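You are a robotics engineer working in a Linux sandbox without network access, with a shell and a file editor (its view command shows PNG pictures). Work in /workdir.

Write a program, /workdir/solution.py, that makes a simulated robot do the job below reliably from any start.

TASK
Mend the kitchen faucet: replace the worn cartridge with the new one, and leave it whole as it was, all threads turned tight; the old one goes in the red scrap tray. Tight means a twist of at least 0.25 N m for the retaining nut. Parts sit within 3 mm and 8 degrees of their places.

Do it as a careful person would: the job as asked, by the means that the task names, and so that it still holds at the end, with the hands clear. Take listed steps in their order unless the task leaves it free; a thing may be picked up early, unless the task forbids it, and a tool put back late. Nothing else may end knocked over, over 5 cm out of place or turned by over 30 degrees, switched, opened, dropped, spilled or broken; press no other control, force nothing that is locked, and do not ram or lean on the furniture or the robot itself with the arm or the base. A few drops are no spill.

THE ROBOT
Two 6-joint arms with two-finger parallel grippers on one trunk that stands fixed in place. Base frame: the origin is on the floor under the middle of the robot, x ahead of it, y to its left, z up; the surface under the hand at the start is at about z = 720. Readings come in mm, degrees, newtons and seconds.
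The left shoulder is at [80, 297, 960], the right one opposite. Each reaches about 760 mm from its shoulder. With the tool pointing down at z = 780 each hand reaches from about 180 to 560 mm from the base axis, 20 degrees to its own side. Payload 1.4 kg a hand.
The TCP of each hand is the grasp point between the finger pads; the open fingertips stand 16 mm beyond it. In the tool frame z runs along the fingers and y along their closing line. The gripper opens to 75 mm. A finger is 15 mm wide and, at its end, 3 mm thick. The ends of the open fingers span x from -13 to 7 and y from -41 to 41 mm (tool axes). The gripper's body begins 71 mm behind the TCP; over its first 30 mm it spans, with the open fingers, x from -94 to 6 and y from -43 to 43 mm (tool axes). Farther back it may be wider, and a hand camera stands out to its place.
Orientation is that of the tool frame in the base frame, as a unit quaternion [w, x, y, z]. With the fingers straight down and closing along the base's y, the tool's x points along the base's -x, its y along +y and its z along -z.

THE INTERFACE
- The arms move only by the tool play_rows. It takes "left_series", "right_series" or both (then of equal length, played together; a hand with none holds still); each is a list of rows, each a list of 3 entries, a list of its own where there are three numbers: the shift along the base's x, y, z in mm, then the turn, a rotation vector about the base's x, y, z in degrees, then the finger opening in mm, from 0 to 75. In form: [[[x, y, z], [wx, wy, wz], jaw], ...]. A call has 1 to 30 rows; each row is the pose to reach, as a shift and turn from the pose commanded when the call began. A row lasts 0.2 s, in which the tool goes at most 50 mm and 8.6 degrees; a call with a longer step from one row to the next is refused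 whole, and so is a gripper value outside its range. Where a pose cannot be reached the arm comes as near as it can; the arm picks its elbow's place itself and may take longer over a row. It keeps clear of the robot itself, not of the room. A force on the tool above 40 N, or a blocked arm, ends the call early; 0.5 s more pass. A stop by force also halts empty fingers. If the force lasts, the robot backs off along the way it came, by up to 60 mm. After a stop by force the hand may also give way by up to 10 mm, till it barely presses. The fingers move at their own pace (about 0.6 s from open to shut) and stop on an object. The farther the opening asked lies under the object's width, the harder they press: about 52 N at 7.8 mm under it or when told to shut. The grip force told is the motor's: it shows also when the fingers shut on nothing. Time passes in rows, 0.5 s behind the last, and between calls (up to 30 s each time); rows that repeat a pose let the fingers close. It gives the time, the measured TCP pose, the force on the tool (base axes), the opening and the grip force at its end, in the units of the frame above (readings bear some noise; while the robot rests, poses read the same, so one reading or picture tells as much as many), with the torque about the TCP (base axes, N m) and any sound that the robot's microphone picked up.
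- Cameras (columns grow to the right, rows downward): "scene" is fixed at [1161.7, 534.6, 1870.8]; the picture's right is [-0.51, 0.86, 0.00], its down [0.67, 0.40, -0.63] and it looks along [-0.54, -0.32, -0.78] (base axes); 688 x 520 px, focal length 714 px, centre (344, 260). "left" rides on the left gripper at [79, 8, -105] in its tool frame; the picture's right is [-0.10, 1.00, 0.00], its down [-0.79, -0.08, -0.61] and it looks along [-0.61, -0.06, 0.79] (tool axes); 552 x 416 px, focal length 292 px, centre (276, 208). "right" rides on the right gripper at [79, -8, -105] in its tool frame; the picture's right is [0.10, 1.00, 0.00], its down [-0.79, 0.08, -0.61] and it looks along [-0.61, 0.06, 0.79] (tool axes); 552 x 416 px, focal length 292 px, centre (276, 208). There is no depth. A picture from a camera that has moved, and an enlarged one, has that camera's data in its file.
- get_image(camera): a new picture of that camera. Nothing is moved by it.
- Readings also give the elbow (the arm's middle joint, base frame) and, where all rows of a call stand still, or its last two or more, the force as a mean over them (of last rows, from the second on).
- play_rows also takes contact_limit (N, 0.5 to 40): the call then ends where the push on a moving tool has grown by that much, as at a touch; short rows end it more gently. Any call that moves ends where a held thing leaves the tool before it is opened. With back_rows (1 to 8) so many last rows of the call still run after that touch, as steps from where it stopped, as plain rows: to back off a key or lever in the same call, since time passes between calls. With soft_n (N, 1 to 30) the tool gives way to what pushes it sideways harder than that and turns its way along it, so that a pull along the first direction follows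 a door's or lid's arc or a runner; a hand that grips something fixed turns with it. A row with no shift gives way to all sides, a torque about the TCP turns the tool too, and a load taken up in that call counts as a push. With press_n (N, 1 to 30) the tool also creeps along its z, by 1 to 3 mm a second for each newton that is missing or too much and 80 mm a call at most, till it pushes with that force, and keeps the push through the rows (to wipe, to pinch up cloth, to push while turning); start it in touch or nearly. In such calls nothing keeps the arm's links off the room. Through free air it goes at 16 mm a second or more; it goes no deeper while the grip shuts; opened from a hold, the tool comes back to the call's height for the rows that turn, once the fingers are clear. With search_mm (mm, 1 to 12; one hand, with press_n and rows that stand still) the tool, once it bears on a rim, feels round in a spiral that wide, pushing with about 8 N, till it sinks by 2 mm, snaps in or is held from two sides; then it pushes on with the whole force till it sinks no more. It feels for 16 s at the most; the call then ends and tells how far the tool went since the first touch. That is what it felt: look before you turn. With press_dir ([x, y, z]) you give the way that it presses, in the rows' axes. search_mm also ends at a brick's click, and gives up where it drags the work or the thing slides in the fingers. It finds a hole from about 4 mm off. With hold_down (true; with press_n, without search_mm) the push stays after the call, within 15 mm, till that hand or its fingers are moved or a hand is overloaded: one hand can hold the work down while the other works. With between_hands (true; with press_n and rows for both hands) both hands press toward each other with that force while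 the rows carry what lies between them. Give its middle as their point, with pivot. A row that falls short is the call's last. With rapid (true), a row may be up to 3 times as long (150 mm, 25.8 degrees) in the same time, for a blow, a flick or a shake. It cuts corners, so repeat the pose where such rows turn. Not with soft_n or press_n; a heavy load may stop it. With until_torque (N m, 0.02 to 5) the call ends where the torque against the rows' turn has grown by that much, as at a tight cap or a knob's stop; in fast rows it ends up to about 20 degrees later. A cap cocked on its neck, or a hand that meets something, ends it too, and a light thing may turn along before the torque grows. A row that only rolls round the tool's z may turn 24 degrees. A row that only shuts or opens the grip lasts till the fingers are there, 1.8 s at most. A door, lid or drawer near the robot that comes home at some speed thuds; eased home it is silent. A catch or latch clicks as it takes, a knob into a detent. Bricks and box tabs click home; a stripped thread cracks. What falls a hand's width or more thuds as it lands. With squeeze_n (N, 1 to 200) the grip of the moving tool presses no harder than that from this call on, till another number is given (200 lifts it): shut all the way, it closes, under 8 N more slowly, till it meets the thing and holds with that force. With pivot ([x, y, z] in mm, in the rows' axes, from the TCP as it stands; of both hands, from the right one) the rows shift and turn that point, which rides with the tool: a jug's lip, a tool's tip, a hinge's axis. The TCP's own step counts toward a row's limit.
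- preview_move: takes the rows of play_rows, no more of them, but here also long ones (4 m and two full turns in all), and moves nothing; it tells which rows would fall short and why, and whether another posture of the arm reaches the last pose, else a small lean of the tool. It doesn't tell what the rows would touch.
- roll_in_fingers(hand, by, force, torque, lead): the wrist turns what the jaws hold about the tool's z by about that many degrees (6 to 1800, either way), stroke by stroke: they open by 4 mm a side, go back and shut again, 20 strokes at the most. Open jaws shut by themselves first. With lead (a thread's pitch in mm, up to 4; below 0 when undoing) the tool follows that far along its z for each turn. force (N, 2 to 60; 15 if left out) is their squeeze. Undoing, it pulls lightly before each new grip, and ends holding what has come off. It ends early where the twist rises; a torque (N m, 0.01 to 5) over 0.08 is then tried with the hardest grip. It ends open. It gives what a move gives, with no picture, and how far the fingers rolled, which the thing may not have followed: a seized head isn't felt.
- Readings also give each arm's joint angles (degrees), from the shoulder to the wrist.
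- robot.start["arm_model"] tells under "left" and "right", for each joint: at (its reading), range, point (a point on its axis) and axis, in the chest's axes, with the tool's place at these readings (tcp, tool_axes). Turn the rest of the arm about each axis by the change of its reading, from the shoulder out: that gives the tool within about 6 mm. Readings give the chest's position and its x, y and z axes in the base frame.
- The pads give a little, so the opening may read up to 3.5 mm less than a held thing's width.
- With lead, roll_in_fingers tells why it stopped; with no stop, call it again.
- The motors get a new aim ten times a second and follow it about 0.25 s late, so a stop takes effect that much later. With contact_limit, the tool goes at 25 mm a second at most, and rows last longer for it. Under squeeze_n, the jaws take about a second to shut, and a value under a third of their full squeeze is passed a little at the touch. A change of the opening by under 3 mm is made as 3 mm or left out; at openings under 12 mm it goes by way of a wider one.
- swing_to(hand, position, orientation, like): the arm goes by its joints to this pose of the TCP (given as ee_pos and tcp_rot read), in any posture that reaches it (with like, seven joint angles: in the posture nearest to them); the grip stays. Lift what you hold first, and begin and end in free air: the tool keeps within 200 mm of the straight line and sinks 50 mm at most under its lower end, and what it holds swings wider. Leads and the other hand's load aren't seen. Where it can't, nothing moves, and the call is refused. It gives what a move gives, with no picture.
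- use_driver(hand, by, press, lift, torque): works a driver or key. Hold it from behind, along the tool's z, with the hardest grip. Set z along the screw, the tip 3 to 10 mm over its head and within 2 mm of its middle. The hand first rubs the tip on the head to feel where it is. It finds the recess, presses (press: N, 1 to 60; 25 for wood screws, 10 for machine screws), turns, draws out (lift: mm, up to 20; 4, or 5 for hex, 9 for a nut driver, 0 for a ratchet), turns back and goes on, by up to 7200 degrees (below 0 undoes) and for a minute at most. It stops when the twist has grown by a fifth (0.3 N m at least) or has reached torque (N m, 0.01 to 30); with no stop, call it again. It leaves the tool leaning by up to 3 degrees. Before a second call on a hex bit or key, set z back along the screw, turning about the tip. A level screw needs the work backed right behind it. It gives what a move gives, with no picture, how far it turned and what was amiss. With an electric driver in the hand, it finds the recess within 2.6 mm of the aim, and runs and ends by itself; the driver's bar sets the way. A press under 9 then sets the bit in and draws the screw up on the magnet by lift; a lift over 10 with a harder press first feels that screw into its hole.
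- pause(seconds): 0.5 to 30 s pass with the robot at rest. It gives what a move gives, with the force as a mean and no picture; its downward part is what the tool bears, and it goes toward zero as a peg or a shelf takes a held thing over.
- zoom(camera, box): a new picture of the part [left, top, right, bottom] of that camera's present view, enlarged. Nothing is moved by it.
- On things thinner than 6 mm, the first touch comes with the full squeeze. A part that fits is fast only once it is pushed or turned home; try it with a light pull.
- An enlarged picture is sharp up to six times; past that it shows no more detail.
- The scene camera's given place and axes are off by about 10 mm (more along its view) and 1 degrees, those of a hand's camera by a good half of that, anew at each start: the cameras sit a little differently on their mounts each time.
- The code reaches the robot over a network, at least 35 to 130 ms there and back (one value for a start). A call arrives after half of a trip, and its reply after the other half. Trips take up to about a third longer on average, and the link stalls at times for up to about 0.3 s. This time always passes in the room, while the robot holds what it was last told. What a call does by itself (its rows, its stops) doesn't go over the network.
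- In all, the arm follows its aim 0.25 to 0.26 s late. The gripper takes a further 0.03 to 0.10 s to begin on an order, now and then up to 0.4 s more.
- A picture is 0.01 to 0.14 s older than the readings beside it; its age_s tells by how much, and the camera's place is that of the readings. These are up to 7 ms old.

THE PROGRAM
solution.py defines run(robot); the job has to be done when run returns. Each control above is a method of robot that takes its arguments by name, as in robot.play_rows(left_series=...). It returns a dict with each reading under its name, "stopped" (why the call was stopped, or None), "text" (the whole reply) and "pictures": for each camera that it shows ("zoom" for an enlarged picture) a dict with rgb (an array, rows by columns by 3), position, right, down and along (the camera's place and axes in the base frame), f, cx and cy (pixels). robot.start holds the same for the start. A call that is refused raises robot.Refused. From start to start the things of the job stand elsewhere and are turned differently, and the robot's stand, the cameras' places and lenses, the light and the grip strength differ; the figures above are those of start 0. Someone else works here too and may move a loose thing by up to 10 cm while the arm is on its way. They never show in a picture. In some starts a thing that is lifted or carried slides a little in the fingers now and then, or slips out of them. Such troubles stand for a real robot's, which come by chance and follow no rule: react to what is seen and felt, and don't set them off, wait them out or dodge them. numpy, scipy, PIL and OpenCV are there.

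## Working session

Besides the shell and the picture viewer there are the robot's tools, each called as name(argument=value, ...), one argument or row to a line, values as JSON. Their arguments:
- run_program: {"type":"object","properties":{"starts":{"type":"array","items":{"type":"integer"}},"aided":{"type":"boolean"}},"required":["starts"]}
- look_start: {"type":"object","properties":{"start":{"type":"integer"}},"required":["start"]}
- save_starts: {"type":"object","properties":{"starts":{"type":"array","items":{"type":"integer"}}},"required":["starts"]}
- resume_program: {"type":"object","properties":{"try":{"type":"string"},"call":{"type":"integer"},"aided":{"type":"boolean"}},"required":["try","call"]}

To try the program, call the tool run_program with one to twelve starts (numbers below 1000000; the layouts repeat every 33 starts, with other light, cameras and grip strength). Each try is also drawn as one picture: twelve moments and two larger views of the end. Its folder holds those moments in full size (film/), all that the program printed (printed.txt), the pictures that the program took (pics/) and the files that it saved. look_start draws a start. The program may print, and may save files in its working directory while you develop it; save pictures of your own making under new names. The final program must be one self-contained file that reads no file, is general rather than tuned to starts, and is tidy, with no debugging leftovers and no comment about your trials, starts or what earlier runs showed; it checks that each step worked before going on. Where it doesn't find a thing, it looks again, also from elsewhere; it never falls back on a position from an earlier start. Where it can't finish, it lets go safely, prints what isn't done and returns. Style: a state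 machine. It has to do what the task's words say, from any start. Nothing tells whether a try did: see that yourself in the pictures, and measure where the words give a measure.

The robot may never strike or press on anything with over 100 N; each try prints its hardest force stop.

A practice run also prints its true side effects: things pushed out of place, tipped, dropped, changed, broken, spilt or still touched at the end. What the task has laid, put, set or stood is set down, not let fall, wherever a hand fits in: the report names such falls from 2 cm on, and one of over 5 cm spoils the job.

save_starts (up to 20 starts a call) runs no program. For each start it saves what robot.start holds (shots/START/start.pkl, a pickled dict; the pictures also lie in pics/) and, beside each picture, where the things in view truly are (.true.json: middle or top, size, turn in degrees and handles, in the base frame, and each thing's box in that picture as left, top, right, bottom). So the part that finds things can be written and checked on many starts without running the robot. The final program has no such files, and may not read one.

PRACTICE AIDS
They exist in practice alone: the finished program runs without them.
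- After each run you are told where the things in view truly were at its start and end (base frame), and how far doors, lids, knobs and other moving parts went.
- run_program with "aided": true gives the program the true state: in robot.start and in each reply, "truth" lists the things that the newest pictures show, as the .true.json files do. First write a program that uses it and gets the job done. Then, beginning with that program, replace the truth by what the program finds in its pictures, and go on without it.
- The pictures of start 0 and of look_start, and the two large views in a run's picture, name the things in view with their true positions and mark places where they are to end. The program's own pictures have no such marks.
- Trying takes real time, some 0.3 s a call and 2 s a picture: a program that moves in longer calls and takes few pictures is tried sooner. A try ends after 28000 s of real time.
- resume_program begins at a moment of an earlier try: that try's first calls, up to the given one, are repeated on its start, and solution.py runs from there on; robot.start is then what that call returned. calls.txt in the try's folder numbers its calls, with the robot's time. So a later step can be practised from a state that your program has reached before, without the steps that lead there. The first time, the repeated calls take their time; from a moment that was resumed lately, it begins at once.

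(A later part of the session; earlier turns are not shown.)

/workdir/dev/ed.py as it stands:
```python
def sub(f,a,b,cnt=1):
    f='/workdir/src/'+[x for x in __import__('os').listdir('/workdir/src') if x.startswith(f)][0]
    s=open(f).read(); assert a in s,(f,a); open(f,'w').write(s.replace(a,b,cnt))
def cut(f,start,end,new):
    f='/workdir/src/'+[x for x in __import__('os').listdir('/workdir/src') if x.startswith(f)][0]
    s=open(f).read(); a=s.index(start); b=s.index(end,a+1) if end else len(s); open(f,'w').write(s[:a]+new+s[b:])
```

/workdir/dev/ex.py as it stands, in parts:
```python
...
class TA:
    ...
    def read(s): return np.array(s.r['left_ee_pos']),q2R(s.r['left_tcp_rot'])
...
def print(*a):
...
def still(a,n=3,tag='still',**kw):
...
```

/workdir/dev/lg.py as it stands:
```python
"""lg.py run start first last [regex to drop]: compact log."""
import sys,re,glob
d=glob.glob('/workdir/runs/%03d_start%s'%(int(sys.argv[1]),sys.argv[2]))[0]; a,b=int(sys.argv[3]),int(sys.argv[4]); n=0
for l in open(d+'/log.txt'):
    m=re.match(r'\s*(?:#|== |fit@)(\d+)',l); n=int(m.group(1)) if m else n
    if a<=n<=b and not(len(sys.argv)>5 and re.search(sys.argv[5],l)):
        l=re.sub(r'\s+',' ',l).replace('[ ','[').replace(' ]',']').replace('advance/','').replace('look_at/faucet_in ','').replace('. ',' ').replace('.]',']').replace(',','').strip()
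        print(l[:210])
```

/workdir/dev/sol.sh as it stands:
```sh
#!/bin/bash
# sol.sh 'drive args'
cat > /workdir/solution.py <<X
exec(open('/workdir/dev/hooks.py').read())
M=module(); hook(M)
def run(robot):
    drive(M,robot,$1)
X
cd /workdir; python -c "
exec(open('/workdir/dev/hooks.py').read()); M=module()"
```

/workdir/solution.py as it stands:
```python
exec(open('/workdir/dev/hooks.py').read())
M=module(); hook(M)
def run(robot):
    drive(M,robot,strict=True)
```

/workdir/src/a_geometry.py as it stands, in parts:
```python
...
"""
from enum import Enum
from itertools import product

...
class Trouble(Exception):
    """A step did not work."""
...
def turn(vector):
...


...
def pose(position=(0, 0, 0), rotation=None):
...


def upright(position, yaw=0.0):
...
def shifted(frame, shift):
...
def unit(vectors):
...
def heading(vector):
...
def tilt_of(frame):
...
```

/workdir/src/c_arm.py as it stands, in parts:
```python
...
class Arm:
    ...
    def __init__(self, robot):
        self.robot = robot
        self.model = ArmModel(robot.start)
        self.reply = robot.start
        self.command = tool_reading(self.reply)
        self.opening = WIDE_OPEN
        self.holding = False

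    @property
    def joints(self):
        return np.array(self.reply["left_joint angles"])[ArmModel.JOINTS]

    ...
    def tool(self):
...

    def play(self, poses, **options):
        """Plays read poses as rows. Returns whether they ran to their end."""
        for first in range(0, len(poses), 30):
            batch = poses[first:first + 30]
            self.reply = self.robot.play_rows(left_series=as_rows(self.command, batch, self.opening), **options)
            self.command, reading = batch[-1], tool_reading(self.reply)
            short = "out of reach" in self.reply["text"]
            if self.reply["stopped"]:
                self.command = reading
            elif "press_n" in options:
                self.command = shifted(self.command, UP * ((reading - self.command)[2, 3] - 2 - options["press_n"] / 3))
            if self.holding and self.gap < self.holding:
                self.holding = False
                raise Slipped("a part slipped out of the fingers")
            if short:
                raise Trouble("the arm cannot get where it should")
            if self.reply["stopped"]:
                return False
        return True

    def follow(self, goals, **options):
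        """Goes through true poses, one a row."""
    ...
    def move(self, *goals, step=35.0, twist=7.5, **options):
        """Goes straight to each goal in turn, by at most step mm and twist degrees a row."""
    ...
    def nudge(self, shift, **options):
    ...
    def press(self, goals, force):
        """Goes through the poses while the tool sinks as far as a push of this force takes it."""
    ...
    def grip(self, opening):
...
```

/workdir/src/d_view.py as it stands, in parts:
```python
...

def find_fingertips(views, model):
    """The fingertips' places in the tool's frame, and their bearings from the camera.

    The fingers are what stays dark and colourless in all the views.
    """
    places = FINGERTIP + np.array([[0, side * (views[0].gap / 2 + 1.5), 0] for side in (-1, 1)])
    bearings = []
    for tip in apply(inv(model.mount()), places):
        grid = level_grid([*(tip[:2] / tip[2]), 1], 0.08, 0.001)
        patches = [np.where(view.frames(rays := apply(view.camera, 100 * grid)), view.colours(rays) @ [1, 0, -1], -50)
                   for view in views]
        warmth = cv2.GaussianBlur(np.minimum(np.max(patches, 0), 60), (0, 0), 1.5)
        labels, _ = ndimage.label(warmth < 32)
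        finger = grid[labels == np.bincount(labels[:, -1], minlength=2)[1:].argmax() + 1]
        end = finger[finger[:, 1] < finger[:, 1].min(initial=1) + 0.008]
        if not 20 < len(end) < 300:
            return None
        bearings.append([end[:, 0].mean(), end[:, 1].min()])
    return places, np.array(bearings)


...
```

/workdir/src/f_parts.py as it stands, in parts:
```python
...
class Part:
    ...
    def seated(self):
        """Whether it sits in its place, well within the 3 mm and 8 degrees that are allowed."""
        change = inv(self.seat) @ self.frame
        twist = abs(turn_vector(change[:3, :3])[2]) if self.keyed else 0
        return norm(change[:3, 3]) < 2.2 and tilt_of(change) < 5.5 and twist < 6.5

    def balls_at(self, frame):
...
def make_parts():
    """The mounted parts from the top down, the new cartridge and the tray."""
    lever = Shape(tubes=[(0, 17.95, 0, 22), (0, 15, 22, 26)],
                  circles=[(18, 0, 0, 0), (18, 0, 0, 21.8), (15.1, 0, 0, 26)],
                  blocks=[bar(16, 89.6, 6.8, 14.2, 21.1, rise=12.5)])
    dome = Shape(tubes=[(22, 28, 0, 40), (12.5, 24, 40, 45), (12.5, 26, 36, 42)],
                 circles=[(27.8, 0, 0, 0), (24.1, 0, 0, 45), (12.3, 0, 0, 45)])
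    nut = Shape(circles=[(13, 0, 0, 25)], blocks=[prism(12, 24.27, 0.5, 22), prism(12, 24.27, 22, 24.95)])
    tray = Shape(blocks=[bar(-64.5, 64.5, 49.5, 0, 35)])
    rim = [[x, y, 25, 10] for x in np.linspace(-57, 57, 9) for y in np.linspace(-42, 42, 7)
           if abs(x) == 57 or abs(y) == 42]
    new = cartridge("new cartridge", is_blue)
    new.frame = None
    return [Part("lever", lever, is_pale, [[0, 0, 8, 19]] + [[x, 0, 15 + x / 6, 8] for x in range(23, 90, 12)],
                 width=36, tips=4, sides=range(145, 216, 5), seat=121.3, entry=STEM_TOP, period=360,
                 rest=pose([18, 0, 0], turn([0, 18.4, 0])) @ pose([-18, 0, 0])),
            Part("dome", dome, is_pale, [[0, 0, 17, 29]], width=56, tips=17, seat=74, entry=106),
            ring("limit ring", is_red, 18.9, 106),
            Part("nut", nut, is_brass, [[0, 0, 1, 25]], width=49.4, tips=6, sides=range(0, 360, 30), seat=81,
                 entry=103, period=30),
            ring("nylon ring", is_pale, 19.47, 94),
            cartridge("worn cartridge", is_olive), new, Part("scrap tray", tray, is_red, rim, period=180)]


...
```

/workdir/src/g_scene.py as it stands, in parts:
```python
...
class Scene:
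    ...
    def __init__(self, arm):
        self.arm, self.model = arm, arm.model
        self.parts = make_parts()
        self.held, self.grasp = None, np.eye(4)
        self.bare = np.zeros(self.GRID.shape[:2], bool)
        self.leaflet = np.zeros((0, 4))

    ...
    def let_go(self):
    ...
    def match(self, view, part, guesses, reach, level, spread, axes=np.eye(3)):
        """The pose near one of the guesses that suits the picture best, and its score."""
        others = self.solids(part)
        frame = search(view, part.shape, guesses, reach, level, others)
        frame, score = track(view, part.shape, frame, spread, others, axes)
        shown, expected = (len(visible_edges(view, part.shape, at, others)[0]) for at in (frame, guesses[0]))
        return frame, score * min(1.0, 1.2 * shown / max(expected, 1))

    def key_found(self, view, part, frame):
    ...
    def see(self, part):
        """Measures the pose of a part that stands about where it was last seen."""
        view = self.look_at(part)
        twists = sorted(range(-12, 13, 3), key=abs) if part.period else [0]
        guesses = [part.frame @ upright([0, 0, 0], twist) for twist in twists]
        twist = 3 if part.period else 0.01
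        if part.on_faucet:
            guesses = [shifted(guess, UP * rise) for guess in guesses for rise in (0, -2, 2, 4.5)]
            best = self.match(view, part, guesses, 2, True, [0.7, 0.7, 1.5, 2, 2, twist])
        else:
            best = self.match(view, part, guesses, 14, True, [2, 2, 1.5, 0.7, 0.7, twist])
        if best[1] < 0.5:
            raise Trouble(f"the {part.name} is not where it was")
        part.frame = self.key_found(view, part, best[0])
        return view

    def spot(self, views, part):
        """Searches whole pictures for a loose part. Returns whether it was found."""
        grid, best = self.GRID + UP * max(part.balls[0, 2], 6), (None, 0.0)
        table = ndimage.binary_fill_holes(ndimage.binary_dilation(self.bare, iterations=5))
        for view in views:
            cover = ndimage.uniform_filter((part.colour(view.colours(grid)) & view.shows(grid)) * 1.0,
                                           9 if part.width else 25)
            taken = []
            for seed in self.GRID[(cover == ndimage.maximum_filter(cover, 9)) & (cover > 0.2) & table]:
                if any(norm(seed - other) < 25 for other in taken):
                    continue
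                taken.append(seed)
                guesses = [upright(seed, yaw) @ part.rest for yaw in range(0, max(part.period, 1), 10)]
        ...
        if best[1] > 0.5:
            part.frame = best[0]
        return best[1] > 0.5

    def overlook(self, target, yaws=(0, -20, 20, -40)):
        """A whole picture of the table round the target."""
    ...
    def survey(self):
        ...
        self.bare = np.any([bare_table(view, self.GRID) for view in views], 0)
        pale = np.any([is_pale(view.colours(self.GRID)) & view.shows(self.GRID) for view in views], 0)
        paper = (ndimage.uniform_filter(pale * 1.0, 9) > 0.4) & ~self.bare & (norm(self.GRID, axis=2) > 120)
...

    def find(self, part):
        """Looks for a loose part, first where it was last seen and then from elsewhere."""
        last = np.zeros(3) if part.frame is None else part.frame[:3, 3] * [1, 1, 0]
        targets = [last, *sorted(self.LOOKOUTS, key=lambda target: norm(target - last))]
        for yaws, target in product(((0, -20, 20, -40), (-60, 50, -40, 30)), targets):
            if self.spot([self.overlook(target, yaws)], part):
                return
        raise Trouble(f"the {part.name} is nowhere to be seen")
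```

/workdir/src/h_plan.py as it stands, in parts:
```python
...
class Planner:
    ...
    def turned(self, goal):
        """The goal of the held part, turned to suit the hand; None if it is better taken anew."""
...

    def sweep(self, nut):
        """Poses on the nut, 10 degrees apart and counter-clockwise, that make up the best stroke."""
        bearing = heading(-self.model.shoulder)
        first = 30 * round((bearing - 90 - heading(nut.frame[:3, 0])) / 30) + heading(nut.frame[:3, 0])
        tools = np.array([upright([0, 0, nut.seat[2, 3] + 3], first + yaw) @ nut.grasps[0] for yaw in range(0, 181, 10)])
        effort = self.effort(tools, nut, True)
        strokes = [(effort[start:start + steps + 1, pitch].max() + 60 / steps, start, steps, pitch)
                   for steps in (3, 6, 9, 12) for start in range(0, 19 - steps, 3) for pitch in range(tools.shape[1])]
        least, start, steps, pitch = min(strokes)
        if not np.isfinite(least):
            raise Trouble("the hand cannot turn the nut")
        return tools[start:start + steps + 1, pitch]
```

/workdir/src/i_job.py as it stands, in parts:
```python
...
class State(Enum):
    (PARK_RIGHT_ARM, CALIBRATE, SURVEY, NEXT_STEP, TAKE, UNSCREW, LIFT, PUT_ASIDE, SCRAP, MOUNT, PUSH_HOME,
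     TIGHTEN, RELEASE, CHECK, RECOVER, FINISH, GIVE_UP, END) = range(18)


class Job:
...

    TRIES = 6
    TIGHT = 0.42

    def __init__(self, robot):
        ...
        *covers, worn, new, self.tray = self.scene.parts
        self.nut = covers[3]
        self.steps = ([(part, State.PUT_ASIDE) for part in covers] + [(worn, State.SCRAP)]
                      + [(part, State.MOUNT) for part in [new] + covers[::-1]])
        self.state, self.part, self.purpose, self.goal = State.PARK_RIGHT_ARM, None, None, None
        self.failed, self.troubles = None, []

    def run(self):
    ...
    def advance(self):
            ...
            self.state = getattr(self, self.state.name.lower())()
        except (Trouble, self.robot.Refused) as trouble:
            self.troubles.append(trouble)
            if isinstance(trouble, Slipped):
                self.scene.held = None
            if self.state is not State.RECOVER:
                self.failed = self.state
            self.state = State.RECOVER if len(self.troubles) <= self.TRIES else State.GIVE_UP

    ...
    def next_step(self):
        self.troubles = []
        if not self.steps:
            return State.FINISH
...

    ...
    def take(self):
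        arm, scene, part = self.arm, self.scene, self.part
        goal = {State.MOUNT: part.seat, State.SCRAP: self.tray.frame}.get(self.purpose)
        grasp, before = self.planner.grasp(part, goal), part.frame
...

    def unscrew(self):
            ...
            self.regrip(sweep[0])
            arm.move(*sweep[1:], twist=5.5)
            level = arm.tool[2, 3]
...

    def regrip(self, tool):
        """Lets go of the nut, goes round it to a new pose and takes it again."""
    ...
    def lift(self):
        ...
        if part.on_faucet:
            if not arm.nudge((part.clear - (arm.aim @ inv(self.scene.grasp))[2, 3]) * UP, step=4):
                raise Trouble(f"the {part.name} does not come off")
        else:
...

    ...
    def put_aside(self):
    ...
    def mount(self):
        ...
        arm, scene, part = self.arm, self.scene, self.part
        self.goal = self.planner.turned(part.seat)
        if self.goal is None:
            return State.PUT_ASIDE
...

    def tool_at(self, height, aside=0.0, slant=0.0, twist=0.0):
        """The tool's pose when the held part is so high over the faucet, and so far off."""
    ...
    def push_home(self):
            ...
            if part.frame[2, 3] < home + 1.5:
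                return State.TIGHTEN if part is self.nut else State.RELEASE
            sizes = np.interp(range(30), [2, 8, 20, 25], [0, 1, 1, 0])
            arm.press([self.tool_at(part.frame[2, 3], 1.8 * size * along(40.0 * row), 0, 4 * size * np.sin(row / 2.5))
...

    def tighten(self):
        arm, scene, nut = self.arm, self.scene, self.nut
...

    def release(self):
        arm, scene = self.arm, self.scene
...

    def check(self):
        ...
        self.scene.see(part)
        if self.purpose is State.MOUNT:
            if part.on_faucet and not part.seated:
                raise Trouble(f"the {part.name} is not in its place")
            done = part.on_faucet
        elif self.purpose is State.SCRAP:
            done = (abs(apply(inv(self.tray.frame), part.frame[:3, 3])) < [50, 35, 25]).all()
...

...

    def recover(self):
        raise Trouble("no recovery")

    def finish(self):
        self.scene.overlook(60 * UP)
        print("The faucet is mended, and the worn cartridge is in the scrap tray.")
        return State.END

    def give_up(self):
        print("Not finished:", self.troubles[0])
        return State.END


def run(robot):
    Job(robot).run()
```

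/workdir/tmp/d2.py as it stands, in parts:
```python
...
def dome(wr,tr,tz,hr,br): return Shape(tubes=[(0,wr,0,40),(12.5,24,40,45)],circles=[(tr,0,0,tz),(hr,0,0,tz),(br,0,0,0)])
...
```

```bash
cd /workdir; python dev/lg.py 25 0 25 62 'group'; grep -h -i -E "sound|pop|click|thud" runs/0[12]*/log.txt | cut -c1-220 | head -30
```

```text
fit@25 survey/spot [-152.28 -155.28 -1.13] [-1.2 0.1 0.1] score 0.78 n 107
== 25 NEXT_STEP [cpu 16]
== 25 TAKE lever [cpu 16]
#26 60s take p [-9.7 12.7 193.3] [-54.7 15.6 0.1] e [0.2 -1.4 -1.8] F [2.1 -0.8 0.3] Mz -0.05 gap 56.0
fit@27 take/see [-0.26 0.48 122.78] [91.3 1.7 -0.1] score 0.71 n 236
#28 65s take p [-2.4 3 147.4] [-54 17.3 -0.8] e [-0.4 -0.5 1] F [-0.3 0.9 0.8] Mz -0.01 gap 56.0
fit@29 take/see [0.32 -0.88 121.87] [90.9 3.1 0] score 0.67 n 230
#30 68s take/settle p [-1 0.7 142.9] [-53.5 18.5 -1.8] e [-0.1 -1.2 0.3] F [0.9 0.1 0.5] Mz 0.0 gap 56.0
#31 69s take/settle p [-1.4 2 142.1] [-53.5 18.4 -1.7] e [-0.5 0.1 -0.5] F [0.4 -0.5 -0.8] Mz 0.0 gap 56.0
#32 71s grip/grip p [0.5 1.9 142.6] [-53.7 18.7 -1.5] e [1.5 0 0] F [1.1 -0.3 3.4] Mz 0.02 gap 34.9
== 32 LIFT lever [cpu 20]
#33 73s lift p [-0.7 3.6 169.4] [-53.5 18.3 -1.8] e [0.3 1.7 -3.9] F [0.3 0.8 -2.0] Mz 0.0 gap 34.9
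fit@34 lift/see_held [-2.28 0.12 148.21] [91.3 2.3 0.6] score 0.62 n 200
== 34 PUT_ASIDE lever [cpu 21]
#35 78s put_aside p [-178.6 42.2 73] [-50.7 31 -11.9] e [-2.2 1.8 2.9] F [-0.4 -0.4 -0.3] Mz -0.02 gap 34.9
fit@37 set_down/see_held [-178.71 35.28 53.8] [90 18.2 -0.2] score 0.69 n 200
#38 81s put_aside/set_down p [-175.9 39.5 32.6] [-50.9 31.1 -11.9] e [0.2 -0.4 -0.1] F [0.2 0.6 -1.1] Mz -0.02 gap 34.9
#39 84s set_down/press p [-175.9 38.9 27.9] [-50.8 31.3 -12] e [0.3 -1 -4.9] F [0.5 0.2 -1.4] Mz -0.03 gap 34.9
== 39 RELEASE lever [cpu 22]
#40 85s release/let_go p [-175.7 39.1 31.1] [-50.8 31.3 -11.8] e [0.5 -0.8 3.3] F [0.9 -1.2 -1.0] Mz -0.02 gap 34.9
#41 87s let_go/grip p [-174.4 39.1 31.8] [-50.6 31.3 -12.2] e [1.8 -0.7 4] F [-1.3 -0.1 -0.3] Mz -0.01 gap 55.9
#42 88s release p [-184.1 67.7 77.9] [-50.4 31.4 -12.2] e [0.8 -0.8 4.1] F [0.3 -0.4 -1.3] Mz 0.04 gap 55.9
== 42 CHECK lever [cpu 22]
fit@43 check/see [-175.36 34.17 8.61] [90 18.6 0.3] score 0.71 n 236
== 43 NEXT_STEP lever [cpu 22]
== 43 TAKE dome [cpu 22]
#44 92s take p [-10.8 3.1 167] [-20.3 12.2 -0.4] e [1 -1.1 5.5] F [0.1 -0.2 0.1] Mz -0.03 gap 74.9
fit@45 take/see [-0.37 0.11 74.4] [90 -0.1 0.6] score 0.79 n 202
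#46 96s take p [-2.1 -1.3 114.2] [-20.3 11.4 -0.4] e [-0.3 -2 3.1] F [-1.5 0.7 0.0] Mz 0.01 gap 74.9
fit@47 take/see [0.36 -0.17 73.37] [90 0.1 -0.1] score 0.78 n 199
#48 98s take/settle p [-1.4 -1.5 110.8] [-20 12.1 -0.3] e [-0.6 -1.8 3.7] F [0.8 0.0 1.2] Mz -0.01 gap 74.9
#49 99s take/settle p [0.4 -0.7 109.3] [-19.9 12.3 -0.2] e [1.2 -1 2.2] F [0.2 -0.9 0.8] Mz -0.01 gap 74.9
#50 100s take/settle p [-0.7 0.4 106.5] [-19.9 12.3 -0.2] e [0.2 0.1 -0.6] F [0.2 0.4 0.3] Mz -0.02 gap 74.9
#51 102s grip/grip p [-0 1.3 106.4] [-20 12.1 0.2] e [0.9 1 -0.7] F [-0.7 0.5 0.8] Mz 0.09 gap 54.9
== 51 LIFT dome [cpu 24]
#52 107s lift p [-0.3 0.9 182.2] [-20 12.1 0.2] e [0.6 0.5 -4] F [0.5 1.0 -1.2] Mz 0.02 gap 54.9 heard: pop
fit@53 lift/see_held [-1.57 0.32 149.33] [89.8 -0 0.4] score 0.82 n 203
== 53 PUT_ASIDE dome [cpu 25]
#54 112s put_aside p [92.8 112 71.1] [-0.1 11.4 0.5] e [-2.3 -0.1 -7] F [4.2 -1.4 -0.5] Mz 0.04 gap 54.9
fit@56 set_down/see_held [92.98 111.93 38.88] [110 -0.4 0.5] score 0.82 n 204
#57 114s put_aside/set_down p [96.6 112 44] [0 12.2 0.6] e [1.2 -0.1 3] F [-2.7 0.5 -0.6] Mz 0.02 gap 54.9
#58 118s set_down/press p [96.6 112.2 31.4] [0 12.3 0.6] e [1.5 0 -9.7] F [0.6 -0.2 3.7] Mz 0.03 gap 54.9
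== 58 RELEASE dome [cpu 27]
#59 119s release/let_go p [96.4 112.4 32.6] [0 12.3 0.6] e [1.3 0.2 1.2] F [3.4 0.5 0.9] Mz 0.0 gap 54.9
#60 120s let_go/grip p [96.3 112.6 32.6] [0 12.3 0.6] e [1.2 0.4 1.2] F [0.4 -0.3 0.5] Mz -0.03 gap 74.9
#61 122s release p [86.1 111.9 84.8] [-0.2 12.3 0.6] e [2.6 0.2 -0.3] F [2.8 -0.5 0.1] Mz 0.01 gap 74.9
== 61 CHECK dome [cpu 27]
fit@62 check/see [97.59 110.25 -0.17] [110.1 -0.4 0.1] score 0.77 n 221
== 62 NEXT_STEP dome [cpu 27]
== 62 TAKE limit ring [cpu 27]
open 288.3 p [416.69  59.27 908.69] rot [ -1.5  -15.69 -12.26] err [ 88.54  89.22 145.26] [-0.03 -0.02 17.62] F [-0.8, 1.1, -0.3] M [0.0, 0.02, 0.01] gap 44.6 0.1 ['heard: thud']
#57 110s advance/lift p [ -1.    0.7 183.5] [-20.1  11.7   0.1] e [ 0.5 -0.9 -2. ] F [-0.4, -0.2, -1.1] Mz 0.03 gap 54.9 heard: pop
#52 107s advance/lift p [ -0.3   0.9 182.2] [-20.   12.1   0.2] e [ 0.6  0.5 -4. ] F [0.5, 1.0, -1.2] Mz 0.02 gap 54.9 heard: pop
```

```bash
cd /workdir; cat > tmp/e1.py <<'E'
exec(open('/workdir/dev/ed.py').read())
# table hull
sub('g','''        table = ndimage.binary_fill_holes(ndimage.binary_dilation(self.bare, iterations=5))
''','')
sub('g','(cover > 0.2) & table]','(cover > 0.2) & self.table]')
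sub('g','''        self.bare = np.zeros(self.GRID.shape[:2], bool)
''','''        self.bare = self.table = np.zeros(self.GRID.shape[:2], bool)
''')
sub('g','''        pale = np.any([is_pale''','''        self.table = outline_filled(self.bare)
        pale = np.any([is_pale''')
sub('d','''def find_fingertips(''','''def outline_filled(mask):
    """The convex hull of a mask's largest patch."""
    labels, count = ndimage.label(ndimage.binary_opening(mask, np.ones((3, 3))))
    if not count:
        raise Trouble("the table cannot be made out")
    cells = np.argwhere(labels == np.bincount(labels[labels > 0]).argmax())[:, ::-1].astype(np.int32)
    return cv2.fillConvexPoly(np.zeros(mask.shape, np.uint8), cv2.convexHull(cells), 1) > 0


def find_fingertips(''')
sub('g','''        return frame, score * min(1.0, 1.2 * shown / max(expected, 1))
''','''        if norm(frame[:2, 3]) < 4 and frame[2, 3] < part.entry - 2:
            ray = unit(frame[:3, 3] - view.eye)
            frame = shifted(frame, -ray * (ray[:2] @ frame[:2, 3]) / (ray[:2] @ ray[:2] + 0.1))
        return frame, score * min(1.0, 1.2 * shown / max(expected, 1))
''')
sub('g','''        """The pose near one of the guesses that suits the picture best, and its score."""
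''','''        """The pose near one of the guesses that suits the picture best, and its score.

        A picture tells little of depth, so a part in its close fit is moved along the line of sight to the axis.
        """
''')
sub('f','is_red, 18.9, 106','is_red, 18.8, 106')
sub('f','''        return norm(change[:3, 3]) < 2.2 and tilt_of(change) < 5.5 and twist < 6.5
''','''        return norm(change[:2, 3]) < 2.5 and -4 < change[2, 3] < 2.2 and tilt_of(change) < 6 and twist < 6.5
''')
sub('g','''            guesses = [shifted(guess, UP * rise) for guess in guesses for rise in (0, -2, 2, 4.5)]
''','''            rises = np.r_[0, -2, 2, 4.5, part.seat[2, 3] - part.frame[2, 3], part.entry - part.frame[2, 3]]
            guesses = [shifted(guess, UP * rise) for guess in guesses for rise in rises]
''')
cut('g','    def find(self, part):',None,'''    def find(self, part):
        """Looks for a part, first where it was last seen and then from elsewhere."""
        last = upright([0, 0, 0]) if part.frame is None else part.frame
        was_at_faucet = part.frame is not None and norm(last[:2, 3]) < 40
        targets = [last[:3, 3] * [1, 1, 0], *sorted(self.LOOKOUTS, key=lambda target: norm(target - last[:3, 3]))]
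        for yaws, target in product(((0, -20, 20, -40), (-60, 50, -40, 30)), targets):
            if self.spot([self.overlook(target, yaws)], part):
                return
            if was_at_faucet and norm(target) < 40:
                part.frame = upright(part.seat[:3, 3], heading(last[:3, 0]))
                with suppress(Trouble):
                    return self.see(part)
                part.frame = last
        raise Trouble(f"the {part.name} is nowhere to be seen")


''')
sub('a','from enum import Enum\n','from contextlib import suppress\nfrom enum import Enum\n')
sub('c','''        self.holding = False

    @property
    def joints''','''        self.holding = False
        self.clicked = False

    @property
    def joints''')
sub('c','''            short = "out of reach"''','''            self.clicked |= "click" in self.reply["text"]
            short = "out of reach"''')
sub('c','''    def play(self''','''    def twist(self):
        """The torque about the vertical that the hand bears while it holds still."""
        self.play([self.command] * 4)
        return self.reply["left_moment"][2]

    def play(self''')
sub('i','''     TIGHTEN, RELEASE, CHECK, RECOVER, FINISH, GIVE_UP, END) = range(18)''','''     SNAP_ON, SCREW_ON, TIGHTEN, RELEASE, CHECK, RECOVER, LOCATE, FINISH, GIVE_UP, END) = range(21)''')
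sub('i','''    TRIES = 6
    TIGHT = 0.42
''','''    TRIES = 7
    TIGHT = 0.45
''')
sub('i','''        self.nut = covers[3]
''','''        self.dome, self.nut = covers[1], covers[3]
''')
sub('i','''        self.failed, self.troubles = None, []
''','''        self.failed, self.troubles, self.takes, self.fast = None, [], 0, False
''')
sub('i','''        except (Trouble, self.robot.Refused) as trouble:
            self.troubles.append(trouble)
            if isinstance(trouble, Slipped):
                self.scene.held = None
            if self.state is not State.RECOVER:
''','''        except (Trouble, ValueError, self.robot.Refused) as trouble:
            self.troubles.append(trouble)
            if self.scene.held:
                self.scene.held.frame = self.arm.tool @ inv(self.scene.grasp)
            if isinstance(trouble, Slipped):
                self.scene.held = None
            if self.state is not State.RECOVER:
''')
sub('i','''        self.troubles = []
        if not self.steps''','''        self.troubles, self.takes = [], 0
        if not self.steps''')
sub('i','''        goal = {State.MOUNT''','''        self.takes, self.fast = self.takes + 1, False
        if self.takes > self.TRIES:
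            raise Trouble(f"the {part.name} does not stay where it belongs")
        goal = {State.MOUNT''')
sub('i','arm.move(*sweep[1:], twist=5.5)','arm.follow([*sweep[1:], sweep[-1]])')
sub('i','''            if not arm.nudge((part.clear - (arm.aim @ inv(self.scene.grasp))[2, 3]) * UP, step=4):
''','''            if not arm.nudge(max(part.clear - (arm.aim @ inv(self.scene.grasp))[2, 3], 0) * UP, step=4):
''')
sub('i','''        self.goal = self.planner.turned(part.seat)
''','''        self.goal, arm.clicked = self.planner.turned(part.seat), False
''')
sub('i','''                return State.TIGHTEN if part is self.nut else State.RELEASE
''','''                self.fast = part not in (self.nut, self.dome)
                return {self.nut: State.SCREW_ON, self.dome: State.SNAP_ON}.get(part, State.RELEASE)
''')
cut('i','    def tighten(self):','    def release(self)','''    def snap_on(self):
        for force in (8, 14, 20, 28, 36):
            if self.arm.clicked:
                self.fast = True
                return State.RELEASE
            self.arm.press([self.tool_at(self.dome.seat[2, 3])] * 12, force)
        raise Trouble("the dome does not click home")

    def screw_on(self):
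        sweep = self.planner.sweep(self.nut)[::-1]
        for _ in range(220 // len(sweep)):
            self.regrip(sweep[0])
            if not self.arm.move(*shifted(sweep[1:], -2.5 * UP), twist=5.5, until_torque=0.25):
                return State.TIGHTEN
        raise Trouble("the nut does not come down")

    def tighten(self):
        """Twists the nut in small steps, till the hand at rest bears well over the twist that is asked."""
        arm = self.arm
        self.nut.frame = arm.tool @ inv(self.scene.grasp)
        self.regrip(self.planner.sweep(self.nut)[-1])
        slack = arm.twist()
        for _ in range(16):
            arm.move(pose(rotation=turn(-1.8 * UP)) @ arm.aim)
            twist = arm.twist()
            if min(twist, twist - slack) > self.TIGHT:
                self.fast = True
                return State.RELEASE
        raise Trouble("the nut is not yet tight")

''')
cut('i','        if self.purpose is State.MOUNT:\n            if part.on_faucet and','        elif self.purpose is State.SCRAP','''        if self.purpose is State.MOUNT:
            done = part.seated and self.fast
''')
cut('i','    def recover(self):','def run(robot)','''    def recover(self):
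        """Chooses where to take the work up again after a trouble."""
        if self.part is None or not self.steps:
            return self.failed
        if not self.scene.held:
            self.arm.grip(self.part.opening)
            return State.LOCATE
        if self.failed is State.TIGHTEN:
            return State.SCREW_ON
        return State.RELEASE if self.failed in (State.UNSCREW, State.SCREW_ON, State.RELEASE) else State.LIFT

    def locate(self):
        self.scene.find(self.part)
        return State.CHECK

    def finish(self):
        self.scene.overlook(60 * UP)
        print("The faucet is mended, and the worn cartridge is in the scrap tray.")
        return State.END

    def give_up(self):
        """Sets down what is held, takes the hand away and tells what is left."""
        arm, scene = self.arm, self.scene
        with suppress(Trouble, ValueError, self.robot.Refused):
            if scene.held and not (scene.held.on_faucet and scene.held.frame[2, 3] < STEM_TOP):
                self.put_aside()
        with suppress(Trouble, ValueError, self.robot.Refused):
            if scene.held:
                arm.nudge(-UP * max((arm.tool @ inv(scene.grasp))[2, 3], 0), step=5, contact_limit=6)
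                scene.let_go()
            arm.grip(self.part.opening if self.part else WIDE_OPEN)
            arm.nudge(UP * max(230 - arm.tool[2, 3], 0))
        print(f"Stopped, because {self.troubles[-1]}. Not done:")
        for part, purpose in self.steps:
            print("-", self.TASKS[purpose].format(part.name))
        return State.END


''')
sub('i','''    TIGHT = 0.45
''','''    TIGHT = 0.45
    TASKS = {State.PUT_ASIDE: "take the {} off", State.SCRAP: "put the {} in the scrap tray",
             State.MOUNT: "mount the {}"}
''')
E
python tmp/e1.py; grep -n "def move" -A14 src/c_arm.py | head -20; dev/sol.sh "strict=False"; cat solution.py
```

```text
72:    def move(self, *goals, step=35.0, twist=7.5, **options):
73-        """Goes straight to each goal in turn, by at most step mm and twist degrees a row."""
74-        rows, last = [], self.aim
75-        for goal in goals:
76-            shift, angles = goal[:3, 3] - last[:3, 3], hand_angles(last)
77-            change = hand_angles(goal) - angles
78-            count = int(max(norm(shift) / step, norm(change) / twist)) + 1
79-            rows += [hand_pose(last[:3, 3] + shift * share, *(angles + change * share))
80-                     for share in np.arange(1, count + 1) / count]
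81-            last = goal
82-        return self.follow(rows + [last], **options)
83-
84-    def allow_for_lag(self, share):
85-        """Takes a share of the tool's lag as lasting, so that the next moves make up for it."""
86-        lag = tool_reading(self.reply) @ inv(self.command)
exec(open('/workdir/dev/hooks.py').read())
M=module(); hook(M)
def run(robot):
    drive(M,robot,strict=False)
```

```bash
cd /workdir; cat > tmp/e2.py <<'E'
exec(open('/workdir/dev/ed.py').read())
sub('i','arm.follow([*sweep[1:], sweep[-1]])','arm.move(*sweep[1:], twist=7.9)')
sub('i','twist=5.5, until_torque=0.25','twist=4.4, until_torque=0.25')
sub('i','range(220 // len(sweep))','range(60 // (len(sweep) - 1))',2)
cut('c','    def twist(self):','    def play(self','''    @property
    def twist(self):
        return self.reply["left_moment"][2]

''')
sub('i','''        slack = arm.twist()
        for _ in range(16):
            arm.move(pose(rotation=turn(-1.8 * UP)) @ arm.aim)
            twist = arm.twist()
            if min(twist, twist - slack) > self.TIGHT:
''','''        slack, start = max(arm.twist, 0), arm.aim
        for angle in np.arange(1.5, 30, 1.5):
            arm.follow([pose(rotation=turn(-angle * UP)) @ start] * 5)
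            if arm.twist - slack > self.TIGHT:
''')
cut('h','    def sweep(self',None,'''    def sweep(self, nut):
        """Poses on the nut, from flat to flat and counter-clockwise, that make up the best stroke."""
        bearing = heading(-self.model.shoulder)
        first = 30 * round((bearing - 90 - heading(nut.frame[:3, 0])) / 30) + heading(nut.frame[:3, 0])
        tools = np.array([upright([0, 0, nut.seat[2, 3] + 3], first + yaw) @ nut.grasps[0] for yaw in range(0, 181, 30)])
        effort = self.effort(tools, nut, True)
        strokes = [(effort[start:start + steps + 1, pitch].max() + 20 / steps, start, steps, pitch)
                   for steps in (1, 2, 3, 4) for start in range(7 - steps) for pitch in range(tools.shape[1])]
        least, start, steps, pitch = min(strokes)
        if not np.isfinite(least):
            raise Trouble("the hand cannot turn the nut")
        return tools[start:start + steps + 1, pitch]


''')
E
python tmp/e2.py; dev/sol.sh "strict=False"; sed -n '/def unscrew/,/def lift/p;/def snap_on/,/def release/p' src/i_job.py; python -m pyflakes /tmp/prog_*.py 2>/dev/null | tail -3
```

```text
    def unscrew(self):
        arm = self.arm
        sweep = self.planner.sweep(self.nut)
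        for _ in range(60 // (len(sweep) - 1)):
            self.regrip(sweep[0])
            arm.move(*sweep[1:], twist=7.9)
            level = arm.tool[2, 3]
            arm.nudge(7 * UP, step=2)
            if arm.tool[2, 3] > level + 3.2:
                return State.LIFT
        raise Trouble("the nut does not come off")

    def regrip(self, tool):
        """Lets go of the nut, goes round it to a new pose and takes it again."""
        arm, scene, nut = self.arm, self.scene, self.nut
        scene.let_go()
        arm.move(tool)
        arm.settle(tool, 2.0, tries=2)
        nut.frame = upright(nut.seat[:3, 3] + 3 * UP, hand_angles(arm.tool)[0])
        scene.grip(nut)

    def lift(self):
    def snap_on(self):
        for force in (8, 14, 20, 28, 36):
            if self.arm.clicked:
                self.fast = True
                return State.RELEASE
            self.arm.press([self.tool_at(self.dome.seat[2, 3])] * 12, force)
        raise Trouble("the dome does not click home")

    def screw_on(self):
        sweep = self.planner.sweep(self.nut)[::-1]
        for _ in range(60 // (len(sweep) - 1)):
            self.regrip(sweep[0])
            if not self.arm.move(*shifted(sweep[1:], -2.5 * UP), twist=4.4, until_torque=0.25):
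                return State.TIGHTEN
        raise Trouble("the nut does not come down")

    def tighten(self):
        """Twists the nut in small steps, till the hand at rest bears well over the twist that is asked."""
        arm = self.arm
        self.nut.frame = arm.tool @ inv(self.scene.grasp)
        self.regrip(self.planner.sweep(self.nut)[-1])
        slack, start = max(arm.twist, 0), arm.aim
        for angle in np.arange(1.5, 30, 1.5):
            arm.follow([pose(rotation=turn(-angle * UP)) @ start] * 5)
            if arm.twist - slack > self.TIGHT:
                self.fast = True
                return State.RELEASE
        raise Trouble("the nut is not yet tight")

    def release(self):
```

run_program(
  starts=[1,3,11,13],
)

```text
start 1: the program ran to its end; ended at 1033 s after 489 calls; force stops 0; side effects: none; picture: runs/026_start1/film.png
truly, at the start (base frame, mm): new cartridge middle [424.0, -4.0, 760.0], turned -120.0 degrees; dome cover middle [430.0, 120.0, 817.0], turned 180.0 degrees; lever handle middle [430.0, 156.0, 857.0], turned 180.0 degrees; red scrap tray top [280.0, -30.0, 724.0], turned 177.0 degrees; scrap tray middle [280.0, -30.0, 737.0], turned 177.0 degrees; short edge trim middle [657.0, 125.0, 740.0], turned -90.0 degrees; faucet leaflet middle [572.0, -237.0, 853.0], turned -174.0 degrees; long edge trim middle [709.0, 125.0, 740.0], turned -90.0 degrees
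truly, at the end (base frame, mm): new cartridge middle [430.0, 122.0, 820.0], turned 179.0 degrees; retaining nut middle [430.0, 120.0, 813.0], turned -142.0 degrees; limit ring middle [429.0, 120.0, 830.0], turned -178.0 degrees; dome cover middle [430.0, 120.0, 817.0], turned 171.0 degrees; lever handle middle [494.0, -31.0, 730.0], turned 179.0 degrees; scrap tray middle [280.0, -30.0, 737.0], turned 177.0 degrees; short edge trim middle [657.0, 125.0, 740.0], turned -90.0 degrees; long edge trim middle [709.0, 125.0, 740.0], turned -90.0 degrees; tee spacer middle [765.0, 115.0, 745.0], turned 180.0 degrees; tee spacer middle [765.0, 170.0, 745.0], turned 180.0 degrees; faucet leaflet middle [572.0, -237.0, 853.0], turned -174.0 degrees; tee spacer middle [765.0, 225.0, 745.0], turned 180.0 degrees; corner block middle [793.0, 45.0, 740.0], turned -90.0 degrees; tee spacer middle [820.0, 115.0, 745.0], turned 180.0 degrees; tee spacer middle [820.0, 170.0, 745.0], turned 180.0 degrees; tee spacer middle [820.0, 225.0, 745.0], turned 180.0 degrees
TROUBLE at call 354 dome Trouble('the dome is not where it was')
TROUBLE at call 381 dome Refused('36 is not a number from 1 to 30')
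TROUBLE at call 397 dome Refused('36 is not a number from 1 to 30')
TROUBLE at call 412 dome Refused('36 is not a number from 1 to 30')
TROUBLE at call 428 dome Refused('36 is not a number from 1 to 30')
TROUBLE at call 443 dome Refused('36 is not a number from 1 to 30')
TROUBLE at call 461 dome Refused('36 is not a number from 1 to 30')
TROUBLE at call 477 dome Refused('36 is not a number from 1 to 30')
Stopped, because 36 is not a number from 1 to 30. Not done:
- mount the dome
- mount the lever

start 3: the program ran to its end; ended at 577 s after 308 calls; force stops 1, the hardest at 46 N; side effects: none; picture: runs/026_start3/film.png
truly, at the start (base frame, mm): new cartridge middle [698.0, 76.0, 760.0], turned -36.0 degrees; dome cover middle [530.0, 220.0, 817.0], turned 180.0 degrees; lever handle middle [530.0, 256.0, 857.0], turned 180.0 degrees; red scrap tray top [380.0, 70.0, 724.0], turned 177.0 degrees; scrap tray middle [380.0, 70.0, 737.0], turned 177.0 degrees; faucet leaflet middle [662.0, -116.0, 853.0], turned -178.0 degrees
truly, at the end (base frame, mm): new cartridge middle [508.0, 211.0, 826.0], turned -46.0 degrees; nylon ring middle [370.0, 281.0, 724.0], turned -140.0 degrees; retaining nut middle [594.0, 347.0, 732.0], turned -92.0 degrees; limit ring middle [515.0, 344.0, 724.0], turned -155.0 degrees; dome cover middle [434.0, 332.0, 742.0], turned -160.0 degrees; lever handle middle [548.0, 68.0, 730.0], turned 179.0 degrees; worn cartridge middle [379.0, 70.0, 764.0], turned -141.0 degrees; red scrap tray top [380.0, 70.0, 724.0], turned 177.0 degrees; short edge trim middle [757.0, 225.0, 740.0], turned -90.0 degrees; scrap tray middle [380.0, 70.0, 737.0], turned 177.0 degrees; long edge trim middle [809.0,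 225.0, 740.0], turned -90.0 degrees; faucet leaflet middle [662.0, -116.0, 853.0], turned -178.0 degrees; tee spacer middle [865.0, 215.0, 745.0], turned 180.0 degrees; tee spacer middle [865.0, 270.0, 745.0], turned 180.0 degrees; tee spacer middle [865.0, 325.0, 745.0], turned 180.0 degrees; corner block middle [893.0, 145.0, 740.0], turned -90.0 degrees
TROUBLE at call 70 limit ring Trouble('the fingers have not got the limit ring')
TROUBLE at call 82 limit ring Trouble('the fingers have not got the limit ring')
TROUBLE at call 96 limit ring Trouble('the fingers have not got the limit ring')
TROUBLE at call 110 limit ring Trouble('the fingers have not got the limit ring')
TROUBLE at call 289 new cartridge Trouble('the new cartridge does not go home')
TROUBLE at call 291 new cartridge Trouble('there is no place to put the new cartridge')
TROUBLE at call 293 new cartridge Trouble('there is no place to put the new cartridge')
TROUBLE at call 295 new cartridge Trouble('there is no place to put the new cartridge')
TROUBLE at call 297 new cartridge Trouble('there is no place to put the new cartridge')
TROUBLE at call 299 new cartridge Trouble('there is no place to put the new cartridge')
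TROUBLE at call 301 new cartridge Trouble('there is no place to put the new cartridge')
TROUBLE at call 303 new cartridge Trouble('there is no place to put the new cartridge')
Stopped, because there is no place to put the new cartridge. Not done:
- mount the new cartridge
- mount the nylon ring
- mount the nut
- mount the limit ring
- mount the dome
- mount the lever

start 11: the program ran to its end; ended at 549 s after 283 calls; force stops 0; side effects: none; picture: runs/026_start11/film.png
truly, at the start (base frame, mm): new cartridge middle [506.0, -81.0, 760.0], turned -58.0 degrees; dome cover middle [530.0, 70.0, 817.0], turned 180.0 degrees; lever handle middle [530.0, 106.0, 857.0], turned 180.0 degrees; red scrap tray top [380.0, -80.0, 724.0], turned 177.0 degrees; scrap tray middle [380.0, -80.0, 737.0], turned 177.0 degrees; faucet leaflet middle [693.0, -285.0, 853.0], turned -178.0 degrees
truly, at the end (base frame, mm): new cartridge middle [506.0, -81.0, 760.0], turned -58.0 degrees; nylon ring middle [337.0, 135.0, 724.0], turned -140.0 degrees; retaining nut middle [610.0, 198.0, 732.0], turned -136.0 degrees; limit ring middle [529.0, 194.0, 724.0], turned -158.0 degrees; dome cover middle [450.0, 196.0, 742.0], turned -158.0 degrees; lever handle middle [401.0, 133.0, 733.0], turned 21.0 degrees; worn cartridge middle [383.0, -80.0, 764.0], turned 149.0 degrees; red scrap tray top [380.0, -80.0, 724.0], turned 177.0 degrees; scrap tray middle [380.0, -80.0, 737.0], turned 177.0 degrees; short edge trim middle [757.0, 75.0, 740.0], turned -90.0 degrees; faucet leaflet middle [693.0, -285.0, 853.0], turned -178.0 degrees
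TROUBLE at call 37 lever Slipped('a part slipped out of the fingers')
TROUBLE at call 41 lever Trouble('the lever is not where it was')
TROUBLE at call 45 lever Trouble('the lever is not where it was')
TROUBLE at call 49 lever Trouble('the lever is not where it was')
TROUBLE at call 53 lever Trouble('the lever is not where it was')
TROUBLE at call 57 lever Trouble('the lever is not where it was')
TROUBLE at call 61 lever Trouble('the lever is not where it was')
TROUBLE at call 241 new cartridge Trouble('the new cartridge is turned otherwise than it seemed')
TROUBLE at call 247 new cartridge Trouble('the new cartridge is turned otherwise than it seemed')
TROUBLE at call 253 new cartridge Trouble('the new cartridge is turned otherwise than it seemed')
TROUBLE at call 259 new cartridge Trouble('the new cartridge is turned otherwise than it seemed')
TROUBLE at call 265 new cartridge Trouble('the new cartridge is turned otherwise than it seemed')
TROUBLE at call 271 new cartridge Trouble('the new cartridge is turned otherwise than it seemed')
TROUBLE at call 277 new cartridge Trouble('the new cartridge is turned otherwise than it seemed')
TROUBLE at call 281 new cartridge Trouble('the new cartridge does not stay where it belongs')
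Stopped, because the new cartridge does not stay where it belongs. Not done:
- mount the new cartridge
- mount the nylon ring
- mount the nut
- mount the limit ring
- mount the dome
- mount the lever

start 13: the program ran to its end; ended at 485 s after 275 calls; force stops 0; side effects: none; picture: runs/026_start13/film.png
truly, at the start (base frame, mm): new cartridge middle [601.0, -100.0, 760.0], turned 16.0 degrees; dome cover middle [480.0, 70.0, 817.0], turned 180.0 degrees; lever handle middle [480.0, 106.0, 857.0], turned 180.0 degrees; red scrap tray top [461.0, -67.0, 724.0], turned -85.0 degrees; scrap tray middle [461.0, -67.0, 737.0], turned -85.0 degrees; faucet leaflet middle [563.0, -275.0, 853.0], turned -177.0 degrees
truly, at the end (base frame, mm): new cartridge middle [601.0, -100.0, 760.0], turned 16.0 degrees; nylon ring middle [530.0, 228.0, 724.0], turned -160.0 degrees; retaining nut middle [577.0, 182.0, 732.0], turned -25.0 degrees; limit ring middle [466.0, 196.0, 724.0], turned -159.0 degrees; dome cover middle [387.0, 180.0, 742.0], turned 180.0 degrees; lever handle middle [308.0, 141.0, 730.0], turned 179.0 degrees; worn cartridge middle [465.0, -67.0, 764.0], turned -177.0 degrees; red scrap tray top [461.0, -67.0, 724.0], turned -85.0 degrees; scrap tray middle [461.0, -67.0, 737.0], turned -85.0 degrees; short edge trim middle [707.0, 75.0, 740.0], turned -90.0 degrees; faucet leaflet middle [563.0, -275.0, 853.0], turned -177.0 degrees; long edge trim middle [759.0, 75.0, 740.0], turned -90.0 degrees; tee spacer middle [815.0, 65.0, 745.0], turned 180.0 degrees; tee spacer middle [815.0, 120.0, 745.0], turned 180.0 degrees; corner block middle [842.0, -5.0, 740.0], turned -90.0 degrees
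TROUBLE at call 230 new cartridge Trouble('the new cartridge is not where it was')
TROUBLE at call 237 new cartridge Trouble('the fingers met something on their way to the new cartridge')
TROUBLE at call 243 new cartridge Trouble('the new cartridge is turned otherwise than it seemed')
TROUBLE at call 249 new cartridge Trouble('the new cartridge is turned otherwise than it seemed')
TROUBLE at call 255 new cartridge Trouble('the new cartridge is turned otherwise than it seemed')
TROUBLE at call 262 new cartridge Trouble('the fingers met something on their way to the new cartridge')
TROUBLE at call 269 new cartridge Trouble('the fingers met something on their way to the new cartridge')
TROUBLE at call 273 new cartridge Trouble('the new cartridge does not stay where it belongs')
Stopped, because the new cartridge does not stay where it belongs. Not done:
- mount the new cartridge
- mount the nylon ring
- mount the nut
- mount the limit ring
- mount the dome
- mount the lever
```

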